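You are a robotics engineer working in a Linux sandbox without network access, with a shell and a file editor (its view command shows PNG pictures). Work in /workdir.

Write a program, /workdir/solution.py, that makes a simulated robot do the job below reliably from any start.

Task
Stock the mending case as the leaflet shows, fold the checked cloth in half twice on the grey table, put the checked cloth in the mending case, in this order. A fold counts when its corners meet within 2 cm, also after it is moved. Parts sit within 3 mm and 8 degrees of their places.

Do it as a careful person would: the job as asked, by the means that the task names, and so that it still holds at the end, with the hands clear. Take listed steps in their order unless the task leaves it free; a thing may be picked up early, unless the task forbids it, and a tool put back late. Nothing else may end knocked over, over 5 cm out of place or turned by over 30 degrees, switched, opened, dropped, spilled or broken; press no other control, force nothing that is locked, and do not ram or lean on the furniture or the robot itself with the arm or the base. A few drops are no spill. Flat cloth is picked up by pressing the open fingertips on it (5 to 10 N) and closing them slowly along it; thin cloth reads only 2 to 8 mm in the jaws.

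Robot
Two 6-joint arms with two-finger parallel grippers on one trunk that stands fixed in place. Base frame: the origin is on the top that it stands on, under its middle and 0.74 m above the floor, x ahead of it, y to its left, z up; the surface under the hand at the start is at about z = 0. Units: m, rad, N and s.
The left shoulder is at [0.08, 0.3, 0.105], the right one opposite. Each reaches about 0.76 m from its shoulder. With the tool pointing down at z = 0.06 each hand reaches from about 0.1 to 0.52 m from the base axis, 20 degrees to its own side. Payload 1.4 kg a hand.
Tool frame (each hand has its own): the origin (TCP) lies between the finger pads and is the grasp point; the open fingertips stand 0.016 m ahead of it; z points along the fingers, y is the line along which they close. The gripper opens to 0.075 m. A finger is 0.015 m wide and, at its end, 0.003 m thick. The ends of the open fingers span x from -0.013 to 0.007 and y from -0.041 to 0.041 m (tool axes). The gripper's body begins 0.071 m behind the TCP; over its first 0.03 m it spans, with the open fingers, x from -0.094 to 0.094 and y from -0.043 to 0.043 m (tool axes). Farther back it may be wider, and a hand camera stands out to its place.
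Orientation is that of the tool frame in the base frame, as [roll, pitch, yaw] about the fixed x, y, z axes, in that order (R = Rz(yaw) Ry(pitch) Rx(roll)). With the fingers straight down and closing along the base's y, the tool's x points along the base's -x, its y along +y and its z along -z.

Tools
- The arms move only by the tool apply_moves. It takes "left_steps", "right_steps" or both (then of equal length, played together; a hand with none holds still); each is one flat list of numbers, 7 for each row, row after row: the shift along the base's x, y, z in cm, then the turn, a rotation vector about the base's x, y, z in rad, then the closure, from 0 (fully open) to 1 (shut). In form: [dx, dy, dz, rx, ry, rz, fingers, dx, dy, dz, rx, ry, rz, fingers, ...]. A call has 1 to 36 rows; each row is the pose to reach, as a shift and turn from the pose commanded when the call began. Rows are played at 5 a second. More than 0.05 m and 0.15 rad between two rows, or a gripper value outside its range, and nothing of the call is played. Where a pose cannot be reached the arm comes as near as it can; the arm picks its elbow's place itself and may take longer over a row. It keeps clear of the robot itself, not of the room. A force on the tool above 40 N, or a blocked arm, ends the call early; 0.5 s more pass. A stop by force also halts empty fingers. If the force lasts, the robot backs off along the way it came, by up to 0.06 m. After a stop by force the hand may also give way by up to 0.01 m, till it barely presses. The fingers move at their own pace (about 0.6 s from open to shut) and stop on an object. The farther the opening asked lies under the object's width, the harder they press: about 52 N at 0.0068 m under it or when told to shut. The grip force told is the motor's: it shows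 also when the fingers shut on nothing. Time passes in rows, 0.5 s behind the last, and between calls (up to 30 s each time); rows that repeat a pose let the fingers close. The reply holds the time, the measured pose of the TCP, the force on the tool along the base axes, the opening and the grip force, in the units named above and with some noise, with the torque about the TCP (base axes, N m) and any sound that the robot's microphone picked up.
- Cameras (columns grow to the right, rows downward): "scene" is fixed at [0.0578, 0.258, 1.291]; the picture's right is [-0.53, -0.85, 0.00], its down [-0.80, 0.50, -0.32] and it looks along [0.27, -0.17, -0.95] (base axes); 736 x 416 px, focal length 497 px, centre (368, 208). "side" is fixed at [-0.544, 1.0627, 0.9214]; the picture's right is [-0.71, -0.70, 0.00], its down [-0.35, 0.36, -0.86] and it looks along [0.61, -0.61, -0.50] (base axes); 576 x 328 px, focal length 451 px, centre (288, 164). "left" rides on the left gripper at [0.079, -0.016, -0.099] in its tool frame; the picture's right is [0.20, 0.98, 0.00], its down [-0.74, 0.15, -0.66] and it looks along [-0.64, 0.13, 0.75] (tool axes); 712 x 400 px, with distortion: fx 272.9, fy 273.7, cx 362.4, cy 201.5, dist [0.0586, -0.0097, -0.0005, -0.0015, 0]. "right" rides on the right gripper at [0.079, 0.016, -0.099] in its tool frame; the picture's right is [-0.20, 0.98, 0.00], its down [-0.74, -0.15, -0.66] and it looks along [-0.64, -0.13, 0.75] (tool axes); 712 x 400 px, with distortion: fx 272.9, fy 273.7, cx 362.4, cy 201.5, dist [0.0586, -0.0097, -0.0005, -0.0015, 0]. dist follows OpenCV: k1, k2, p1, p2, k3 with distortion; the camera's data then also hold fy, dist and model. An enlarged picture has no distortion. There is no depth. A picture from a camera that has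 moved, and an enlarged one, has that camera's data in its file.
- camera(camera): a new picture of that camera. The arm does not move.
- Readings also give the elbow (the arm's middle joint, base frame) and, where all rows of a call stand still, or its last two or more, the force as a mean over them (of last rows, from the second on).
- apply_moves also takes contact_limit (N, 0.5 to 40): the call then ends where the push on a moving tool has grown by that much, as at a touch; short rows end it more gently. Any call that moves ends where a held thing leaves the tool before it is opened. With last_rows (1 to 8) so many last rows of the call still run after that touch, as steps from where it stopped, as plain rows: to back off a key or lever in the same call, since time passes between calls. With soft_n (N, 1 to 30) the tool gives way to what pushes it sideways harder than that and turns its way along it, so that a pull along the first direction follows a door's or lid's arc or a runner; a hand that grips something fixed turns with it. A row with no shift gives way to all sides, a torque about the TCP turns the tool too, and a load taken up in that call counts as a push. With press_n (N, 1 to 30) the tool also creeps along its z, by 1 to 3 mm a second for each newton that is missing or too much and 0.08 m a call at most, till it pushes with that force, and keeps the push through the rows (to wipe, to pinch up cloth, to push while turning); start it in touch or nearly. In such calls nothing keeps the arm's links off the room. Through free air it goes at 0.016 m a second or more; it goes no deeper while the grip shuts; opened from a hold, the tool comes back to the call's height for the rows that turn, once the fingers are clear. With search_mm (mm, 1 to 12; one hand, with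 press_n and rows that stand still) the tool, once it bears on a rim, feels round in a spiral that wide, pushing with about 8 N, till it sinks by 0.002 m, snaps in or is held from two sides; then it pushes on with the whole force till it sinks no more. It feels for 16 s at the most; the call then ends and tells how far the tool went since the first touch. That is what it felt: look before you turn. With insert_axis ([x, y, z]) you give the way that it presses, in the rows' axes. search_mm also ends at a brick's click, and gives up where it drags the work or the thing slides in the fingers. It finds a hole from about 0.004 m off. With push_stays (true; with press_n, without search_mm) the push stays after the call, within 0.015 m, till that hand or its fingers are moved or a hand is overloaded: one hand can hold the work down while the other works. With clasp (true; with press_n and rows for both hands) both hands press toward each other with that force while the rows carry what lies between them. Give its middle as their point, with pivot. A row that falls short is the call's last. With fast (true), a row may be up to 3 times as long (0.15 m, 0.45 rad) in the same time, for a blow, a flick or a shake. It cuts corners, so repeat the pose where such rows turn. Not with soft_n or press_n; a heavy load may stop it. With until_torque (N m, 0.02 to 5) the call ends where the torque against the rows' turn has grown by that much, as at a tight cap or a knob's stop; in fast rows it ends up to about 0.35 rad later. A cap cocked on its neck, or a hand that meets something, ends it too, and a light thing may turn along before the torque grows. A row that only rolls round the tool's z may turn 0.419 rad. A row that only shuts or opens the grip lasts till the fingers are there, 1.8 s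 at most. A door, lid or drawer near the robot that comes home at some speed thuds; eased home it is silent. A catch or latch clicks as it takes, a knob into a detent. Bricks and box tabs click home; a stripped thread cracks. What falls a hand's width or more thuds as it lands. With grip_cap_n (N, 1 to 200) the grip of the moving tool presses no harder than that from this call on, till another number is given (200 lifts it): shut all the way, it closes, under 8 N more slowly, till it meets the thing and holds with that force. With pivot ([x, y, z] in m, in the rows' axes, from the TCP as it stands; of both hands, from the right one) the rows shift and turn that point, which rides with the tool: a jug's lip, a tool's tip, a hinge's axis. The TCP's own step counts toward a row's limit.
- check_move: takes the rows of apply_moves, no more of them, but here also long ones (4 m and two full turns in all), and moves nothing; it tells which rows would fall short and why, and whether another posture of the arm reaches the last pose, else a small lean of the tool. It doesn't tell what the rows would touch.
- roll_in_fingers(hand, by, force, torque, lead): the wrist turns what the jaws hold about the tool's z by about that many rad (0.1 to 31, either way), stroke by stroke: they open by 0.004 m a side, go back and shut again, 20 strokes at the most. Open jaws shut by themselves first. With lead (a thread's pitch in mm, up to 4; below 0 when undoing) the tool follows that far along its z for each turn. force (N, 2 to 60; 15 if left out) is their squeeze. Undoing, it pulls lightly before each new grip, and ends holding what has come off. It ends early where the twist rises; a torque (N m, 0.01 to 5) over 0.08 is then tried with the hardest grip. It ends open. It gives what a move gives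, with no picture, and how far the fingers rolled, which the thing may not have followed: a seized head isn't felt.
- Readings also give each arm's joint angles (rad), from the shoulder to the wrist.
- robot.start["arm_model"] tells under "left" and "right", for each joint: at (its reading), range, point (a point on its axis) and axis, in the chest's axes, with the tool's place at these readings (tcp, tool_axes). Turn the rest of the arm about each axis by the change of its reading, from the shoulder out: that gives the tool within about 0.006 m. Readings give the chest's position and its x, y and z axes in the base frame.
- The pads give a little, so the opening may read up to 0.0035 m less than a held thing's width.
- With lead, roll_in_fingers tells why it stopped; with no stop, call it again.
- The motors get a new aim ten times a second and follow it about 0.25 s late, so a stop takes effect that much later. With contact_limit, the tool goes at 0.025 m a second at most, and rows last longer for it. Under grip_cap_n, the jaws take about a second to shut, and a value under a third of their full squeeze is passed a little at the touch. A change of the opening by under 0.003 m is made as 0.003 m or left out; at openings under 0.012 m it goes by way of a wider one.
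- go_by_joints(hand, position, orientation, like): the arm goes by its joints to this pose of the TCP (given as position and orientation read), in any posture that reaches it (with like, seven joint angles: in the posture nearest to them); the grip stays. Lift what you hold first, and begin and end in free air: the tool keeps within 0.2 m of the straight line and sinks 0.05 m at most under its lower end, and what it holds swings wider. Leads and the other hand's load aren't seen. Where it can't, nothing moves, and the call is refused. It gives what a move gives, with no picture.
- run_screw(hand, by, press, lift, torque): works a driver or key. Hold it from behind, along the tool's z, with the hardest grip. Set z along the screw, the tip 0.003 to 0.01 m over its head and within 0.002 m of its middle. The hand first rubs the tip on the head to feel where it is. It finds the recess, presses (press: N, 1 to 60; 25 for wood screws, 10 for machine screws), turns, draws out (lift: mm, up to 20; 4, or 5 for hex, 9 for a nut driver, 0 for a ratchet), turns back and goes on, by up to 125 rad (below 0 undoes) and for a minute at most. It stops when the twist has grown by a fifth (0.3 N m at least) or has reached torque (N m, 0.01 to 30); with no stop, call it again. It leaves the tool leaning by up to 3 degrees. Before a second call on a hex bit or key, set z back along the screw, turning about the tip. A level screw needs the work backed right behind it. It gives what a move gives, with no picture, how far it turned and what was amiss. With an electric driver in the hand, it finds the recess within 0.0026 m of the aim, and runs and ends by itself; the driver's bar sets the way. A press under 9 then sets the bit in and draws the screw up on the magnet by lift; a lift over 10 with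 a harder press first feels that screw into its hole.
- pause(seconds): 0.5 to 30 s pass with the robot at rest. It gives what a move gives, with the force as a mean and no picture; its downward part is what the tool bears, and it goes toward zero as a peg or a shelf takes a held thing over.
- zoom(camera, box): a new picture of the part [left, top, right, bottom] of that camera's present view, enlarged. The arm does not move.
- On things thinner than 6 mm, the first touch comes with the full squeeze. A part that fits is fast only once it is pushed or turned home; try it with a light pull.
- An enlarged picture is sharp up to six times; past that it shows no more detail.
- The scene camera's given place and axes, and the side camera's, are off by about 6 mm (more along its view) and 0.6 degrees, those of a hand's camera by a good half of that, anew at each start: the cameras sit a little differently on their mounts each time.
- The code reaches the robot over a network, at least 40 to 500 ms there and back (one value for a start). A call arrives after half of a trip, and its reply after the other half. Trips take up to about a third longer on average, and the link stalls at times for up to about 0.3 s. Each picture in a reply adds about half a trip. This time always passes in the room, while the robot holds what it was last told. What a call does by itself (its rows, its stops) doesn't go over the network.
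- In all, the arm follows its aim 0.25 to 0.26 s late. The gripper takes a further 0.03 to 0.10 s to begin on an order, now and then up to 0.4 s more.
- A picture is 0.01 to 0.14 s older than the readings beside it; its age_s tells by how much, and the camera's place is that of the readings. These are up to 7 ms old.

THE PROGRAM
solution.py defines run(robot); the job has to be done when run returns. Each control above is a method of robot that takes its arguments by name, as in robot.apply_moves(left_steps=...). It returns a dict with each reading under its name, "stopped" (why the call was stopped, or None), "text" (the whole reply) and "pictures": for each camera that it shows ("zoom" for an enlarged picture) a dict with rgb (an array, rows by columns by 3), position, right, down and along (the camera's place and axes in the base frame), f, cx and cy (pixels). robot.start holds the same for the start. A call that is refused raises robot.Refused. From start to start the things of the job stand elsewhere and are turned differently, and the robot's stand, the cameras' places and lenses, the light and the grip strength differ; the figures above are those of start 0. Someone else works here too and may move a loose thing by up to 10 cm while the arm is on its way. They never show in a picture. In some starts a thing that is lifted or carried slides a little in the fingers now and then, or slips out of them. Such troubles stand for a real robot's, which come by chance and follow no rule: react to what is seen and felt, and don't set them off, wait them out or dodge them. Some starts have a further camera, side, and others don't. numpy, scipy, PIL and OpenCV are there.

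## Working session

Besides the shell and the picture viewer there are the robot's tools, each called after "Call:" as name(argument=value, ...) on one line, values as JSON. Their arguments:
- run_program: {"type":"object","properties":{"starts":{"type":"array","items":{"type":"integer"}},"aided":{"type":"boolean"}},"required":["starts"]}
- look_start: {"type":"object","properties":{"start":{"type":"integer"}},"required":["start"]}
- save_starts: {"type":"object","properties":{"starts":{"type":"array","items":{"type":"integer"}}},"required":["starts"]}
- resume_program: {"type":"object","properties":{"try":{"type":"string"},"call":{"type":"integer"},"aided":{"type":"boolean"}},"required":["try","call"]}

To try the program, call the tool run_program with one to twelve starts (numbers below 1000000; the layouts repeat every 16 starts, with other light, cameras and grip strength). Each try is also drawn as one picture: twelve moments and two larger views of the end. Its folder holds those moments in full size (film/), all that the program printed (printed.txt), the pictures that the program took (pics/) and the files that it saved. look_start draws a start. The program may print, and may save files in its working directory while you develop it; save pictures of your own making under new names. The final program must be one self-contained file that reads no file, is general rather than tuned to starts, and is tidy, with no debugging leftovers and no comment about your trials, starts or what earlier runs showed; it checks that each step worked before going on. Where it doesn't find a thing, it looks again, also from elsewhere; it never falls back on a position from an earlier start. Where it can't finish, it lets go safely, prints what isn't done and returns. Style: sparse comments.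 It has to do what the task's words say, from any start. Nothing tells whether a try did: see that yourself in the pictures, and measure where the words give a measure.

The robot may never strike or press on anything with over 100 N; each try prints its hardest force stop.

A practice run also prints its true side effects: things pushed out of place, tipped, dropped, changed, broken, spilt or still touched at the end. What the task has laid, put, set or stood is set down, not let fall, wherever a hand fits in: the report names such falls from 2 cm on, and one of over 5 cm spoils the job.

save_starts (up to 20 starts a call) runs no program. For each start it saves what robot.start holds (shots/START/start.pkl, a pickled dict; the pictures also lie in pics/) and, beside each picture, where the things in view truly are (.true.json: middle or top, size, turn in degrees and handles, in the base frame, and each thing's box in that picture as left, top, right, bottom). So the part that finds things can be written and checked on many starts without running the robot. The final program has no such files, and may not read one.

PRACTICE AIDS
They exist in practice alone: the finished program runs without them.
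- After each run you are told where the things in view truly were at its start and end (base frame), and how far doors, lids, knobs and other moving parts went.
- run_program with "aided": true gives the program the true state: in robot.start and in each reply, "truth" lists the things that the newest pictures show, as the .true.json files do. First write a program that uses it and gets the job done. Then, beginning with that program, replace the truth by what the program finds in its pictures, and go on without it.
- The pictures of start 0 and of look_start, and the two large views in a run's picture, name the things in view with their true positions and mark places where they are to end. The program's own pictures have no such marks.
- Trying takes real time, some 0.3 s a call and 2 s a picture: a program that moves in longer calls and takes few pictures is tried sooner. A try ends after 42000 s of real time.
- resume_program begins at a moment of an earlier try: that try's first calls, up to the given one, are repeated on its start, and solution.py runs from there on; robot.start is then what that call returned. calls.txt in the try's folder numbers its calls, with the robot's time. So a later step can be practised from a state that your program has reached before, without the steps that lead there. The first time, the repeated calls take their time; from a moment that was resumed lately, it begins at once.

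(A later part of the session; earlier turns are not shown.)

View /workdir/v/a.png

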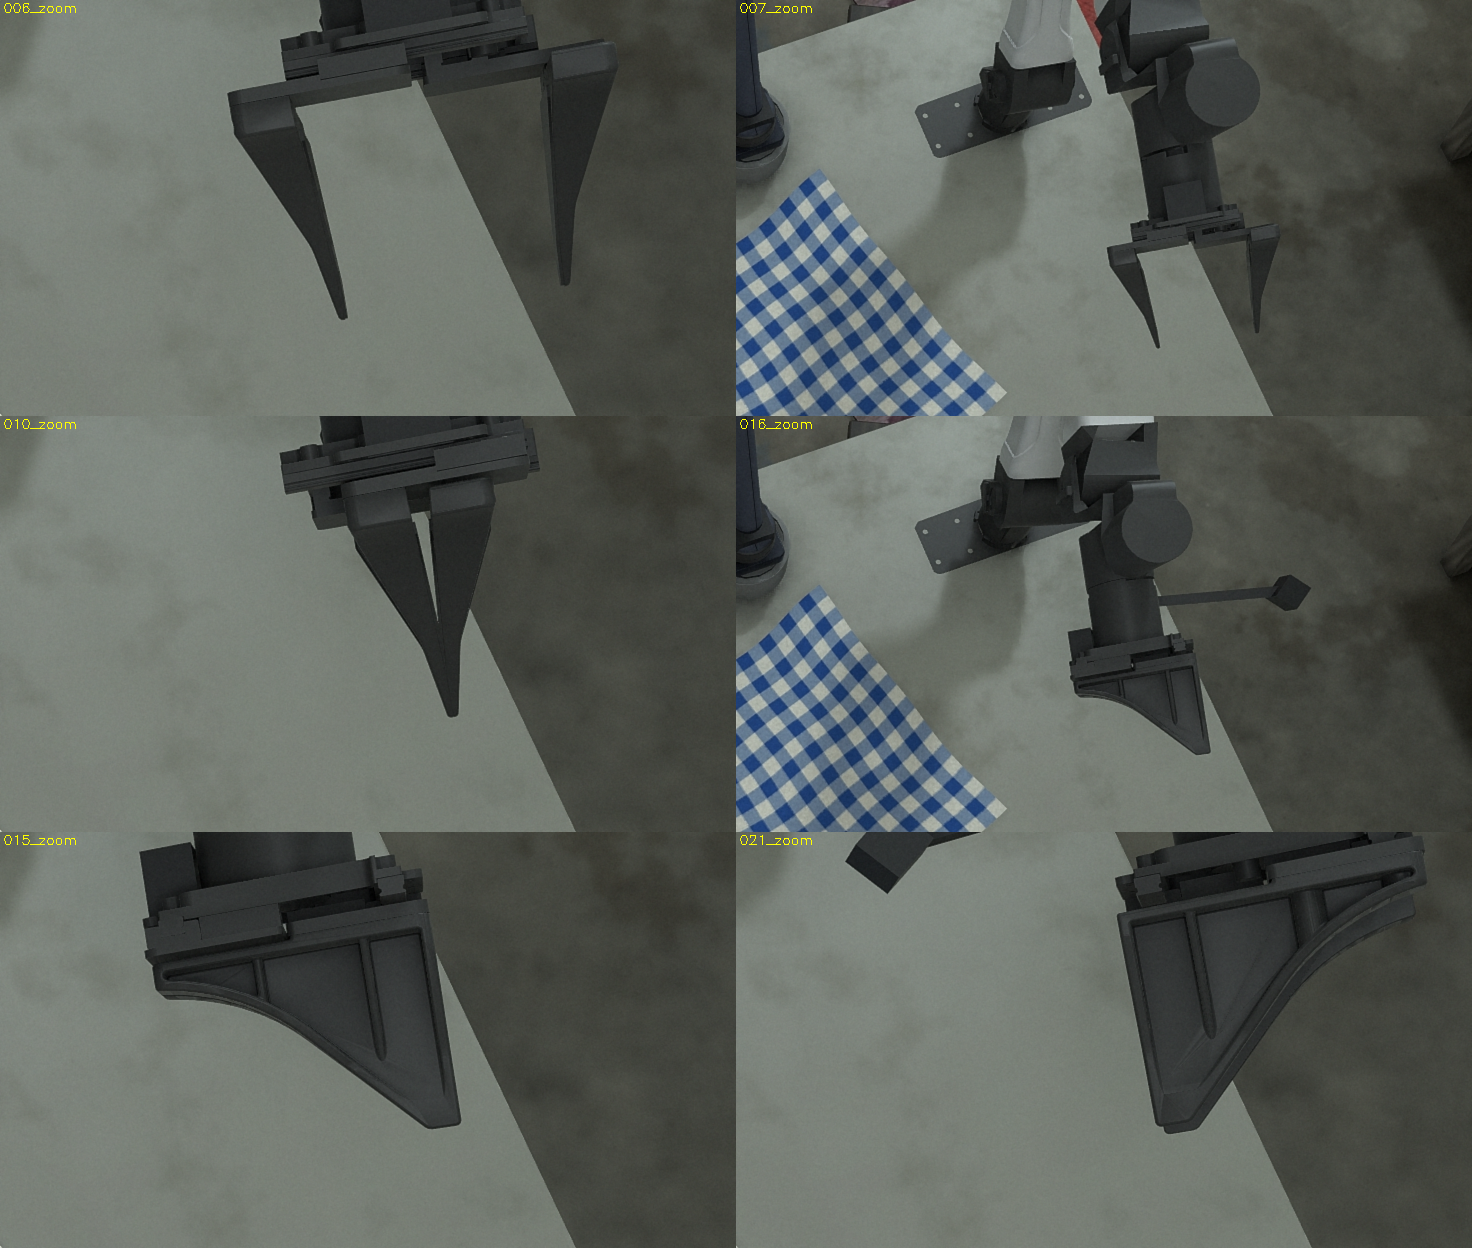

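View /workdir/v/b.png

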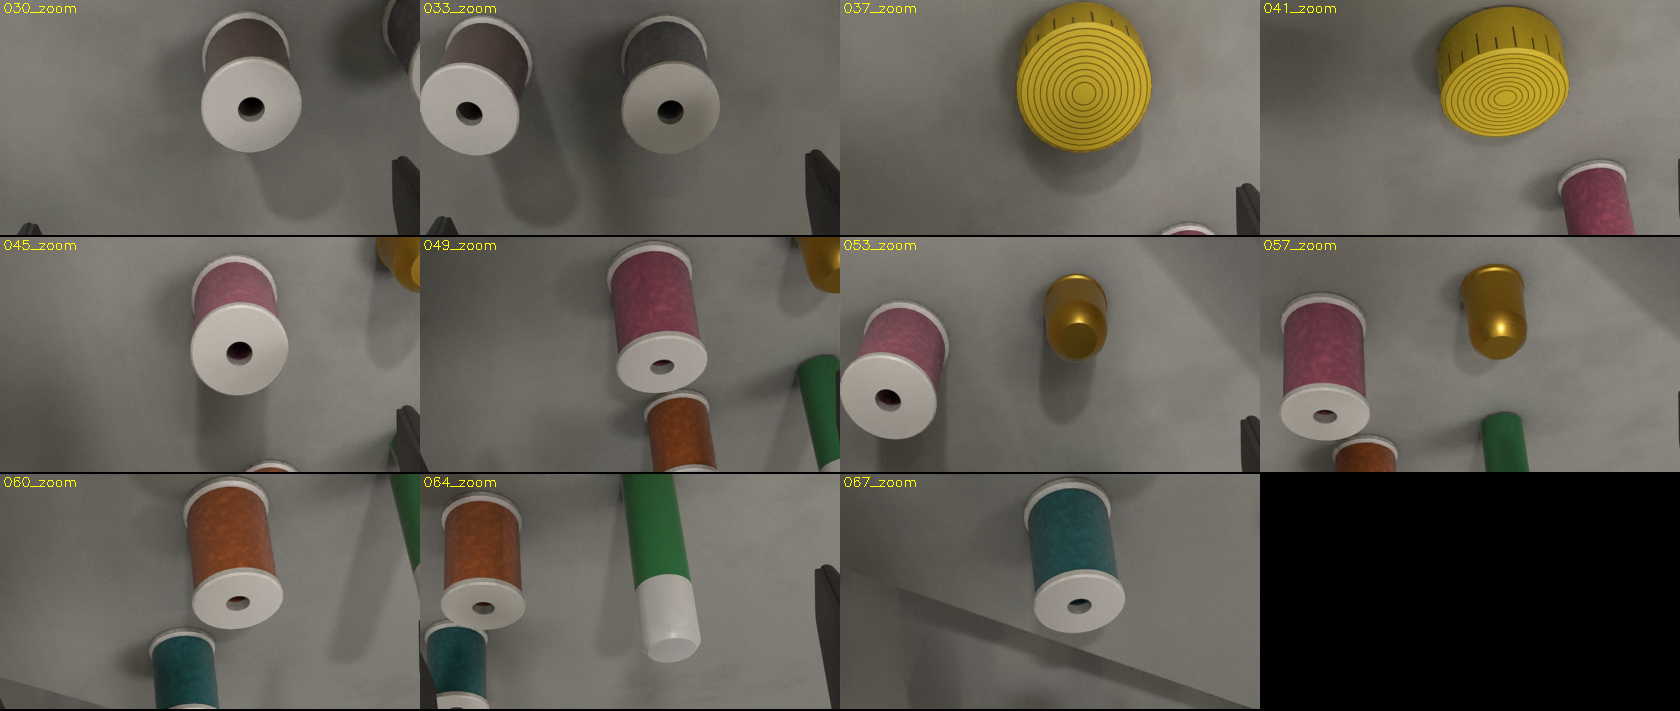

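```bash
cd /workdir; cat > an2.py <<'E'
from ba1 import *
for s in (2,8):
    log=pickle.load(open(f'runs/006_start{s}/log.pkl','rb')); seen=set(tuple(t['centre']) for t in log[0][1]['truth'] if 'centre' in t)
    for i,(tag,r,x) in enumerate(log):
        if 'right_position' in r: prev=globals().get('last'); last=r['right_position']
        for t in r.get('truth',[]):
            if 'centre' in t and tuple(t['centre']) not in seen: seen.add(tuple(t['centre'])); print(s,i,t['name'],t['centre'],prev,last)
def ortho(p,x0,x1,y0,y1,z,res):
    X,Y=np.meshgrid(np.arange(x1,x0,-res),np.arange(y1,y0,-res),indexing='ij'); return samp(p['rgb'],proj(p,np.stack([X,Y,z+0*X],-1)))
ims=[]
for s in (4,19,9,6):
    p=pickle.load(open(f'shots/{s}/start.pkl','rb'))['pictures']['scene']; p['R']=np.array([p['right'],p['down'],p['along']]).T; p['t']=p['position']
    im=np.ascontiguousarray(ortho(p,-.2,.9,-.9,.7,0,.002)[...,::-1])
    im[::50,::5]=(0,255,255); im[::5,::50]=(0,255,255); im[450]=(0,0,255); im[:,350]=(0,0,255); ims.append(im)
cv2.imwrite('v/a.png',np.vstack([np.hstack(ims[:2]),np.hstack(ims[2:])]))
E
python3 an2.py
cat > src/e4.py <<'E'
def main(d):
    h='right'; d.go(h,[.36,-.3,.1],tool(0)); p0,R0=d.cmd[h]
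    for az in (0,-1.57,.7):
      for z in (.025,.06) if az==0 else (.025,):
        for tilt in (-.4,-.2,0,.2,.4) if az==0 else (0,):
            out=[]
            for yaw in np.arange(-2,2.1,.4):
                R=tool(az+yaw,tilt); w=list(rotvec(R@R0.T)); rows=[]
                for r in (.28,0): rows+=list((np.array([.06+r*np.cos(az),-.3+r*np.sin(az),z])-p0)*100)+w+[.3]
                t=d.robot.check_move(right_steps=[float(x) for x in rows])['text']
                d.log.append(('chk',dict(pictures={}),dict(az=az,z=z,tilt=tilt,yaw=yaw,t=t)))
                out.append('  --  ' if 'row 1' in t or 'short by' not in t else t.split('short by ')[1][:5]+('j' if 'joint' in t else 'b' if 'body' in t else 's'))
            d.say(az,z,tilt,' '.join(out))
    d.say(set(x[2]['t'].split('short by')[0] for x in d.log if x[0]=='chk'))
E
cat src/kin.py src/dev.py src/e4.py > solution.py
```

```text
2 44 cotton spool [0.351, -0.66, 0.017] [0.2107, -0.5639, 0.0986] [0.3053, -0.591, 0.0927]
8 23 cotton spool [0.153, -0.491, 0.017] [0.1415, -0.554, 0.1133] [0.1408, -0.5472, 0.0921]
```

Call:
run_program(starts=[4])

```text
start 4: the program ran to its end; ended at 24 s after 135 calls; force stops 0; side effects: none; picture: runs/007_start4/film.png
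truly, at the start (base frame, m): cotton spool middle [0.238, -0.55, 0.017], turned -22.0 degrees; cotton spool middle [0.297, -0.564, 0.017], turned -26.0 degrees; cotton spool middle [0.179, -0.671, 0.017], turned -90.0 degrees; cotton spool middle [0.074, -0.525, 0.017], turned -172.0 degrees; cotton spool middle [0.421, -0.557, 0.017], turned 168.0 degrees; pin pot middle [0.36, -0.617, 0.013], turned -133.0 degrees; thimble middle [0.366, -0.712, 0.011], turned -142.0 degrees; needle tube middle [0.007, -0.447, 0.031], turned -57.0 degrees; tape measure middle [0.113, -0.59, 0.008], turned 7.0 degrees; checked cloth middle [0.284, -0.082, 0.001], its own corners [[0.092, 0.068, 0.002], [0.136, -0.263, 0.001], [0.466, -0.226, 0.001], [0.423, 0.105, 0.001]], 100% lying open; grey table top [0.298, -0.17, 0.0], turned -90.0 degrees; mending case top [0.391, -0.392, 0.005], turned -90.0 degrees; mending case middle [0.348, -0.392, 0.017], turned -90.0 degrees; mending kit leaflet middle [0.611, -0.083, 0.143], turned -89.0 degrees
truly, at the end (base frame, m): cotton spool middle [0.238, -0.55, 0.017], turned -22.0 degrees; cotton spool middle [0.297, -0.564, 0.017], turned -26.0 degrees; cotton spool middle [0.179, -0.671, 0.017], turned -90.0 degrees; cotton spool middle [0.074, -0.525, 0.017], turned -172.0 degrees; cotton spool middle [0.421, -0.557, 0.017], turned 168.0 degrees; pin pot middle [0.36, -0.617, 0.013], turned -133.0 degrees; thimble middle [0.366, -0.712, 0.011], turned -142.0 degrees; needle tube middle [0.007, -0.447, 0.031], turned -57.0 degrees; tape measure middle [0.113, -0.59, 0.008], turned 7.0 degrees; checked cloth middle [0.284, -0.082, 0.001], its own corners [[0.092, 0.068, 0.002], [0.136, -0.263, 0.001], [0.466, -0.226, 0.001], [0.423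, 0.105, 0.001]], 100% lying open; grey table top [0.298, -0.17, 0.0], turned -90.0 degrees; mending case top [0.391, -0.392, 0.005], turned -90.0 degrees; mending case middle [0.348, -0.392, 0.017], turned -90.0 degrees; mending kit leaflet middle [0.611, -0.083, 0.143], turned -89.0 degrees
```

```bash
cd /workdir; d=$(ls -d runs/* | tail -1); cut -c1-1500 $d/log.txt
```

```text
3 r 2.2  [ 362.1 -298.3   98.6] err [ 2.1  1.7 -1.4] [0.6 0.2 0.3] F [5.3, -1.8, 2.3] gap 0.0749 0.1
3 0 0.025 -0.4 0.144b 0.125b 0.104b 0.072b 0.085b 0.118b 0.12 b 0.117b 0.105b 0.121b 0.147b
3 0 0.025 -0.2 0.143b 0.128b 0.117b 0.085b 0.098b 0.143b 0.146b 0.123b 0.118b 0.125b 0.142b
3 0 0.025 0 0.144b 0.131b 0.126b 0.102b 0.12 b 0.166b 0.165b 0.122b 0.126b 0.129b 0.145b
3 0 0.025 0.2 0.145b 0.132b 0.135b 0.117b 0.137b 0.19 b 0.184b 0.128b 0.133b 0.131b 0.145b
3 0 0.025 0.4 0.268j 0.131b 0.138b 0.126b 0.15 b 0.206b 0.198b 0.123b 0.136b 0.131b 0.268j
3 0 0.06 -0.4 0.144b 0.123b 0.111b 0.087b 0.062b 0.102b 0.102b 0.096b 0.111b 0.122b 0.142b
3 0 0.06 -0.2 0.144b 0.126b 0.12 b 0.094b 0.069b 0.122b 0.123b 0.105b 0.118b 0.123b 0.145b
3 0 0.06 0 0.143b 0.128b 0.126b 0.102b 0.079b 0.148b 0.15 b 0.108b 0.126b 0.126b 0.142b
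3 0 0.06 0.2 0.137b 0.128b 0.132b 0.113b 0.092b 0.175b 0.172b 0.116b 0.135b 0.126b 0.136b
3 0 0.06 0.4 0.268j 0.126b 0.136b 0.125b 0.136b 0.203b 0.193b 0.128b 0.139b 0.125b 0.268j
3 -1.57 0.025 0   --     --   0.161b 0.141b 0.124b 0.161b 0.162b 0.14 b 0.162b 0.165b 0.175b
3 0.7 0.025 0 0.146b 0.132b 0.125b 0.101b 0.118b 0.163b 0.162b 0.128b 0.127b 0.145b 0.147b
3 {"right hand would fall short: row 2 (row 2: the arm would meet the robot's body; ", 'right hand would fall short: row 2 (row 2: joint 6 at its end (1 is at the shoulder); ', 'right hand would fall short: row 1, 2 (row 1: joint 6 at its end (1 is at the shoulder); '}
```

View /workdir/v/a.png

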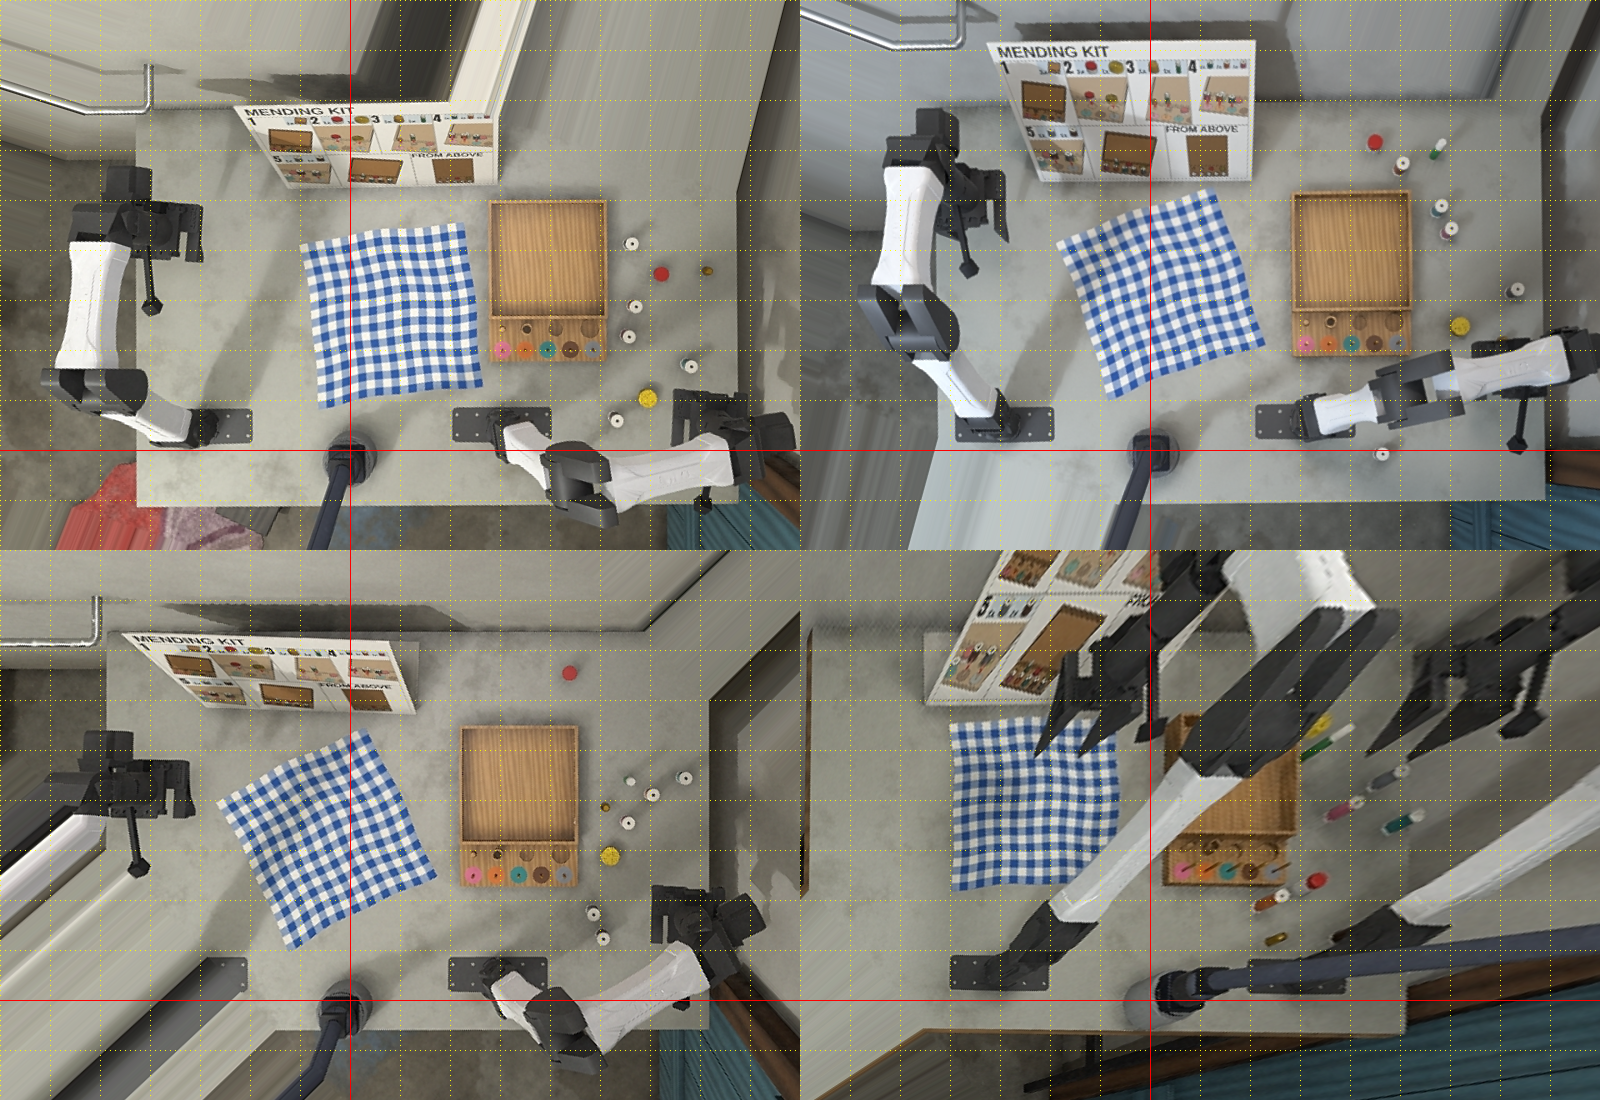

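```bash
cd /workdir
mkdir -p old; mv ba*.py an*.py src/e*.py src/dev.py old/; cp src/kin.py old/; rm src/kin.py
cat > src/1_geometry.py <<'E'
"""Stock the mending case, fold the checked cloth twice and lay it in the case."""
from itertools import product

import cv2
import numpy as np
from scipy.optimize import least_squares, linear_sum_assignment
from scipy.spatial.transform import Rotation

PI = np.pi
X, Y, Z = np.eye(3)


class Trouble(Exception):
    """A step did not work."""


# ---------------------------------------------------------------- geometry

def norm(v):
    return np.linalg.norm(v, axis=-1)


def unit(v):
    return v / np.maximum(norm(v), 1e-9)[..., None]


def rot(vector):
    return Rotation.from_rotvec(vector).as_matrix()


def rotvec(matrix):
    return Rotation.from_matrix(matrix[..., :3, :3]).as_rotvec()


def pose(position, matrix=np.eye(3)):
    position = np.asarray(position, float)
    frame = np.zeros(np.broadcast_shapes(position.shape[:-1], matrix.shape[:-2]) + (4, 4))
    frame[..., :3, :3], frame[..., :3, 3], frame[..., 3, 3] = matrix[..., :3, :3], position, 1
    return frame


def place(frame):
    return frame[..., :3, 3]


def apply(frame, points):
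    points = np.asarray(points, float)
    if frame.ndim == 2:
        return points @ frame[:3, :3].T + place(frame)
    return points @ frame[:, :3, :3].swapaxes(1, 2) + place(frame)[:, None]


def inverse(frame):
    return np.linalg.inv(frame)


def shifted(frame, by):
    return pose(by) @ frame


def nudged(frame, change):
    return pose(place(frame) + change[:3], rot(change[3:6]) @ frame[:3, :3])


def flat(v):
    return v * [1, 1, 0]


def heading(v):
    return np.arctan2(v[..., 1], v[..., 0])


def grid(*axes):
    return np.stack(np.meshgrid(*axes, indexing='ij'), -1).reshape(-1, len(axes)).astype(float)


def span(reach, step):
    return np.arange(-round(reach / step), round(reach / step) + 1) * step


def line(start, end, step=.02, turn=.1, rows=1):
    """Poses on the straight way from start (left out) to end."""
    change = np.r_[place(end) - place(start), rotvec(end @ inverse(start))]
    rows = int(np.ceil(max(norm(change[:3]) / step, norm(change[3:]) / turn, rows)))
    return [nudged(start, change * (i + 1) / rows) for i in range(rows)]


# -------------------------------------------------------------- kinematics

ROOTS = {'left': np.array([.06, .3, .105]), 'right': np.array([.06, -.3, .105])}
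DOWN = np.diag([-1., 1., -1.])
WRIST = np.array([-.044, 0, -.1663])
CAMERA = pose([.078, .017, -.0997], rot([-.5154, -.632, 1.6906]))
TIP = .016
OPEN = .075
LOWER = np.array([-2.583, -1.536, -1.536, -3.107, -1.536, -2.059])
UPPER = np.array([2.583, 2.059, 1.483, -.035, 1.536, 2.059])


def hand_down(yaw, lean=0.):
    """Fingers down, camera looking along yaw; a positive lean points them ahead."""
    return rot(np.multiply.outer(yaw, Z)) @ rot(-np.multiply.outer(lean, Y)) @ DOWN


def links(root, joints):
    """Frames of upper arm, forearm, wrist and tool for rows of joint angles."""
    def turn(i, axis):
        return rot(np.multiply.outer(joints[..., i], axis))
    upper = pose(root, turn(0, Z)) @ pose([.02, 0, 0], turn(1, Y))
    fore = upper @ pose([0, 0, .264], turn(2, Y))
    wrist = fore @ pose([.245, 0, .06], turn(3, Y))
    tool = wrist @ pose([0, 0, -.074], turn(4, -X) @ turn(5, -Z) @ DOWN) @ pose(-WRIST)
    return upper, fore, wrist, tool


def forward(root, joints):
    return links(root, joints)[3]


def backward(root, tool):
    """Joint angles for tool poses; NaN where the arm is too short."""
    wrist = place(tool) + tool[..., :3, :3] @ WRIST - root
    swing = heading(wrist)
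    rest = rot(-np.multiply.outer(swing, Z)) @ tool[..., :3, :3] @ DOWN
    pitch = np.arctan2(rest[..., 0, 2], rest[..., 2, 2])
    bend = np.arcsin(np.clip(rest[..., 1, 2], -1, 1))
    roll = -np.arctan2(rest[..., 1, 0], rest[..., 1, 1])
    out = norm(flat(wrist)) - .02 + .074 * np.sin(pitch)
    up = wrist[..., 2] + .074 * np.cos(pitch)
    fore = np.hypot(.245, .06)
    cosine = (out ** 2 + up ** 2 - .264 ** 2 - fore ** 2) / (2 * .264 * fore)
    fold = np.where(abs(cosine) < 1, np.arccos(np.clip(cosine, -1, 1)), np.nan)
    shoulder = np.arctan2(out, up) - np.arctan2(fore * np.sin(fold), .264 + fore * np.cos(fold))
    elbow = fold - np.arctan2(.245, .06)
    return np.stack([swing, shoulder, elbow, pitch - shoulder - elbow, bend, roll], -1)


def in_range(joints, margin=.015):
    bent = joints[..., 2] > -1.15 + 2 * margin
    return ((joints > LOWER + margin) & (joints < UPPER - margin)).all(-1) & bent


def finger_thickness(z):
    return np.interp(z, [-.055, -.014, TIP], [.028, .007, .003])


FINGER = np.array([[.007, -.066], [.007, TIP], [-.005, TIP], [-.049, -.027], [-.097, -.049],
                   [-.097, -.066]])


def finger_balls(gap):
    """Balls (x, y, z, radius) along the rims of both fingers, in the tool frame."""
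    rim = np.vstack([np.linspace(a, b, int(norm(b - a) / .007) + 1, endpoint=False)
                     for a, b in zip(FINGER[:-1], FINGER[1:])])
    inset = np.c_[np.clip(rim[:, 0], -.094, .0055), np.minimum(rim[:, 1], TIP - .0015)]
    return np.array([[x, side * (gap / 2 + y), z, .0015] for x, z in inset for side in (1, -1)
                     for y in (.0015, finger_thickness(z) - .0015)])


HAND_BALLS = np.vstack([
    grid(np.linspace(-.083, -.005, 4), np.linspace(-.038, .038, 4), [-.079], [.015]),
    grid([-.044], [0], [-.11, -.14, -.166], [.036]),
    grid(np.linspace(0, .065, 6), [.013], [-.112], [.008]),
    [[.087, .019, -.11, .02]]])
LINK_BALLS = (grid([0], [0], np.linspace(0, .264, 9), [.042]),
              np.linspace([0, 0, .03, .05], [.245, 0, .06, .04], 7),
              np.array([[.045, 0, -.074, .042], [.035, 0, -.03, .035]]))
E
cat > src/3_room.py <<'E'


# --------------------------------------------------------------- obstacles

def box_distance(points, low, high):
    beyond = np.maximum(np.subtract(low, points), points - high)
    return norm(np.maximum(beyond, 0)) + np.minimum(beyond.max(-1), 0)


def rod_distance(points, foot, axis, radius, length):
    along = (points - foot) @ axis
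    aside = np.sqrt(np.maximum(((points - foot) ** 2).sum(-1) - along ** 2, 0)) - radius
    beyond = np.maximum(-along, along - length)
    return (np.hypot(np.maximum(aside, 0), np.maximum(beyond, 0))
            + np.minimum(np.maximum(aside, beyond), 0))


def body_distance(points):
    """Distance to the robot's fixed parts."""
    near = [rod_distance(points, np.array([-.015, 0, 0]), Z, .048, .1),
            rod_distance(points, np.array([-.015, 0, .05]), unit(Z - .15 * X), .035, .9)]
    for root in ROOTS.values():
        near.append(box_distance(points - flat(root), [-.036, -.1, 0], [.036, .1, .02]))
        near.append(rod_distance(points, flat(root), Z, .04, .1))
    return np.min(near, 0)


def self_clearance(frames, balls):
    """Room between a hand and the robot's body and its own upper arm."""
    points = apply(frames[3], balls[:, :3])
    along_arm = apply(inverse(frames[0]) @ frames[3], balls[:, :3])
    arm = np.minimum(rod_distance(along_arm, -.045 * Y, Y, .033, .09),
                     box_distance(along_arm, [-.026, -.03, 0], [.026, .03, .264]))
    return (np.minimum(body_distance(points), arm) - balls[:, 3]).min(-1)
E
cat > t_self.py <<'E'
exec(open('src/1_geometry.py').read()+open('src/3_room.py').read())
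import pickle
L=[x[2] for x in pickle.load(open('runs/007_start4/log.pkl','rb')) if x[0]=='chk']
root=ROOTS['right']; balls=np.vstack([finger_balls(.0525),HAND_BALLS]); print(len(balls))
s=''
for i,d in enumerate(L):
    t=d['t']
    if 'body' in t and 'row 1' not in t:
        r=float(t.split('short by ')[1].split()[0]); T=pose([.06+r*np.cos(d['az']),-.3+r*np.sin(d['az']),d['z']],hand_down(d['az']+d['yaw'],d['tilt']))
        q=backward(root,T); assert abs(forward(root,q)-T).max()<1e-6
        s+='%5.0f'%(1000*self_clearance(links(root,q[None]),balls)[0])
    else: s+='   --'
    if i%11==10: print(s,d['az'],d['z'],d['tilt']); s=''
E
python3 t_self.py
```

```text
162
   14   15   21    5   -4   10    7    4   14   12   17 0 0.025 -0.4
   19   15   22   12   -3   15   14    3   21   12   18 0 0.025 -0.2
   21   19   23   14   -8   13   10   -7   23   17   22 0 0.025 0
   13   25   27   15   -5   11    5    1   25   24   13 0 0.025 0.2
   --   21   26   11   -3   11    7   -2   24   21   -- 0 0.025 0.4
   18    8   21   18  -10    3   -0   -6   21    8   16 0 0.06 -0.4
   25   11   23   16   -5    6    4    0   21    8   26 0 0.06 -0.2
   19   16   23   13    2   11   11    6   23   14   18 0 0.06 0
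   13   21   23   12    2   13   11    4   26   19   12 0 0.06 0.2
   --   23   23   10   -2   11    5    5   26   22   -- 0 0.06 0.4
   --   --   30   15   -7    9    8    1   31   33   35 -1.57 0.025 0
   23   20   22   13   -9   11    8   -5   24   31   24 0.7 0.025 0
```

```bash
cd /workdir; cat > old/e5.py <<'E'
def main(d):
    h='right'; rng=np.random.default_rng(0)
    for az in (0,-.5,-1.,-1.5,-2.,-2.25,.5,1.):
        d.go(h,[.06+.28*np.cos(az),-.3+.28*np.sin(az),.12],tool(az)); p0,R0=d.cmd[h]; n=0
        while n<70:
            z=rng.choice([.02,.025,.03,.05,.07,.1,.13]); tilt=rng.uniform(-.5,.4); yaw=rng.uniform(-1.6,1.6); g=rng.uniform(.3,.8)
            R=tool(az+yaw,tilt); w=list(rotvec(R@R0.T)); rows=[]
            if not ok(h,[.06+.25*np.cos(az),-.3+.25*np.sin(az),z],R,.02): continue
            for r in (.25,0): rows+=list((np.array([.06+r*np.cos(az),-.3+r*np.sin(az),z])-p0)*100)+w+[g]
            t=d.robot.check_move(right_steps=[float(x) for x in rows])['text']; n+=1
            d.log.append(('chk',dict(pictures={}),dict(az=az,z=z,tilt=tilt,yaw=yaw,t=t,g=g)))
E
cat old/kin.py old/dev.py old/e5.py > solution.py
```

```text
(no output)
```

Call:
run_program(starts=[4], aided=true)

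```text
start 4: the program ran to its end; ended at 104 s after 570 calls; force stops 0; side effects: none; picture: runs/008_start4/film.png
truly, at the start (base frame, m): cotton spool middle [0.238, -0.55, 0.017], turned -22.0 degrees; cotton spool middle [0.297, -0.564, 0.017], turned -26.0 degrees; cotton spool middle [0.179, -0.671, 0.017], turned -90.0 degrees; cotton spool middle [0.074, -0.525, 0.017], turned -172.0 degrees; cotton spool middle [0.421, -0.557, 0.017], turned 168.0 degrees; pin pot middle [0.36, -0.617, 0.013], turned -133.0 degrees; thimble middle [0.366, -0.712, 0.011], turned -142.0 degrees; needle tube middle [0.007, -0.447, 0.031], turned -57.0 degrees; tape measure middle [0.113, -0.59, 0.008], turned 7.0 degrees; checked cloth middle [0.284, -0.082, 0.001], its own corners [[0.092, 0.068, 0.002], [0.136, -0.263, 0.001], [0.466, -0.226, 0.001], [0.423, 0.105, 0.001]], 100% lying open; grey table top [0.298, -0.17, 0.0], turned -90.0 degrees; mending case top [0.391, -0.392, 0.005], turned -90.0 degrees; mending case middle [0.348, -0.392, 0.017], turned -90.0 degrees; mending kit leaflet middle [0.611, -0.083, 0.143], turned -89.0 degrees
truly, at the end (base frame, m): cotton spool middle [0.238, -0.55, 0.017], turned -22.0 degrees; cotton spool middle [0.297, -0.564, 0.017], turned -26.0 degrees; cotton spool middle [0.179, -0.671, 0.017], turned -90.0 degrees; cotton spool middle [0.074, -0.525, 0.017], turned -172.0 degrees; cotton spool middle [0.421, -0.557, 0.017], turned 168.0 degrees; pin pot middle [0.36, -0.617, 0.013], turned -133.0 degrees; thimble middle [0.366, -0.712, 0.011], turned -142.0 degrees; needle tube middle [0.007, -0.447, 0.031], turned -57.0 degrees; tape measure middle [0.113, -0.59, 0.008], turned 7.0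 degrees; checked cloth middle [0.284, -0.082, 0.001], its own corners [[0.092, 0.068, 0.002], [0.136, -0.263, 0.001], [0.466, -0.226, 0.001], [0.423, 0.105, 0.001]], 100% lying open; grey table top [0.298, -0.17, 0.0], turned -90.0 degrees; mending case top [0.391, -0.392, 0.005], turned -90.0 degrees; mending case middle [0.348, -0.392, 0.017], turned -90.0 degrees; mending kit leaflet middle [0.611, -0.083, 0.143], turned -89.0 degrees
```

```bash
cd /workdir; cat > t_self.py <<'E'
exec(open('src/1_geometry.py').read()+open('src/3_room.py').read())
import pickle,collections
np.set_printoptions(precision=4,suppress=True,linewidth=200)
L=[x[2] for r in ('007','008') for x in pickle.load(open(f'runs/{r}_start4/log.pkl','rb')) if x[0]=='chk']
print(collections.Counter(d['t'].split('short by')[0][28:] for d in L))
root=ROOTS['right']
L=[d for d in L if 'body' in d['t'] and 'row 1' not in d['t']]
for d in L: d['r']=r=float(d['t'].split('short by ')[1].split()[0]); d['T']=pose([.06+r*np.cos(d['az']),-.3+r*np.sin(d['az']),d['z']],hand_down(d['az']+d['yaw'],d['tilt']))
T=np.array([d['T'] for d in L]); q=backward(root,T); F=links(root,q)
for useg in (0,1):
    B=np.array([np.vstack([finger_balls(.075*(1-d.get('g',.3)*useg)),HAND_BALLS]) for d in L])
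    def dist(x):
        b=B.copy(); b[:,-1]=x[13:17]; b[:,-7:-1,3]=x[17]
        P=np.einsum('nij,nkj->nki',T[:,:3,:3],b[...,:3])+place(T)[:,None]; A=P-flat(root)
        S=np.einsum('nji,nkj->nki',rot(np.outer(q[:,0],Z)),A); U=np.einsum('nji,nkj->nki',F[0][:,:3,:3],P-place(F[0])[:,None])
        return np.array([box_distance(A,[-x[0],-x[1],-1],x[:3]),rod_distance(A,0*Z,Z,x[3],x[4]),box_distance(S,[-.03,-x[6],x[7]],[x[5],x[12],x[8]]),box_distance(U,[-x[9],-x[10],x[11]],[x[9],x[10],.264])])-b[...,3]-.01
    x0=np.array([.046,.11,.04,.045,.08,.055,.04,.07,.135,.03,.035,-.02,.04,.087,.019,-.11,.02,.008])
    best=None
    for k in range(3):
        s=least_squares(lambda x:np.r_[dist(x).min((0,2)),(x-x0)*.1],x0+np.random.randn(18)*.008*(k>0),loss='soft_l1',f_scale=.002,max_nfev=25)
        if best is None or s.cost<best.cost: best=s
    s=best; print(useg,s.x,np.percentile(s.fun[:len(L)],[0,2,10,50,90,98,100])); D=dist(s.x)
    print(collections.Counter((int(a),int(b)) for a,b in zip(D.min(2).argmin(0),np.digitize(D.min(0).argmin(1),[136,152,155,161]))))
E
time python3 t_self.py
```

```text
Counter({" row 2 (row 2: the arm would meet the robot's body; ": 654, ' row 2 (row 2: joint 4 at its end (1 is at the shoulder); ': 26, ' row 2 (row 2: joint 1 at its end (1 is at the shoulder); ': 5, ' row 2 (row 2: joint 6 at its end (1 is at the shoulder); ': 4, ' row 1, 2 (row 1: joint 6 at its end (1 is at the shoulder); ': 2, ' row 2 (row 2: joint 1, 4 at its end (1 is at the shoulder); ': 1})
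0 [ 0.0272  0.0921  0.0701  0.0286  0.08    0.0531  0.0154  0.0829  0.1224  0.0336  0.0109 -0.0205  0.0177  0.0784  0.0195 -0.1332  0.0269  0.0209] [-0.0159 -0.008  -0.004   0.0001  0.0037  0.0085  0.0129]
Counter({(0, 0): 164, (3, 0): 138, (3, 4): 133, (2, 0): 128, (2, 4): 29, (2, 3): 26, (3, 1): 17, (3, 3): 13, (2, 1): 5, (0, 3): 1})
1 [ 0.0272  0.1037  0.0858 -0.0057  0.08    0.0668 -0.0058  0.0971  0.1415  0.0475  0.018  -0.0062  0.02    0.0764  0.0213 -0.1234  0.0115  0.0096] [-0.0253 -0.0126 -0.0087 -0.      0.0062  0.0108  0.0209]
Counter({(0, 0): 145, (2, 1): 120, (3, 4): 99, (2, 0): 91, (3, 0): 42, (0, 1): 41, (3, 1): 34, (2, 4): 34, (2, 3): 27, (3, 3): 19, (0, 3): 2})
real	2m14.842s
user	2m13.849s
sys	0m12.053s
```

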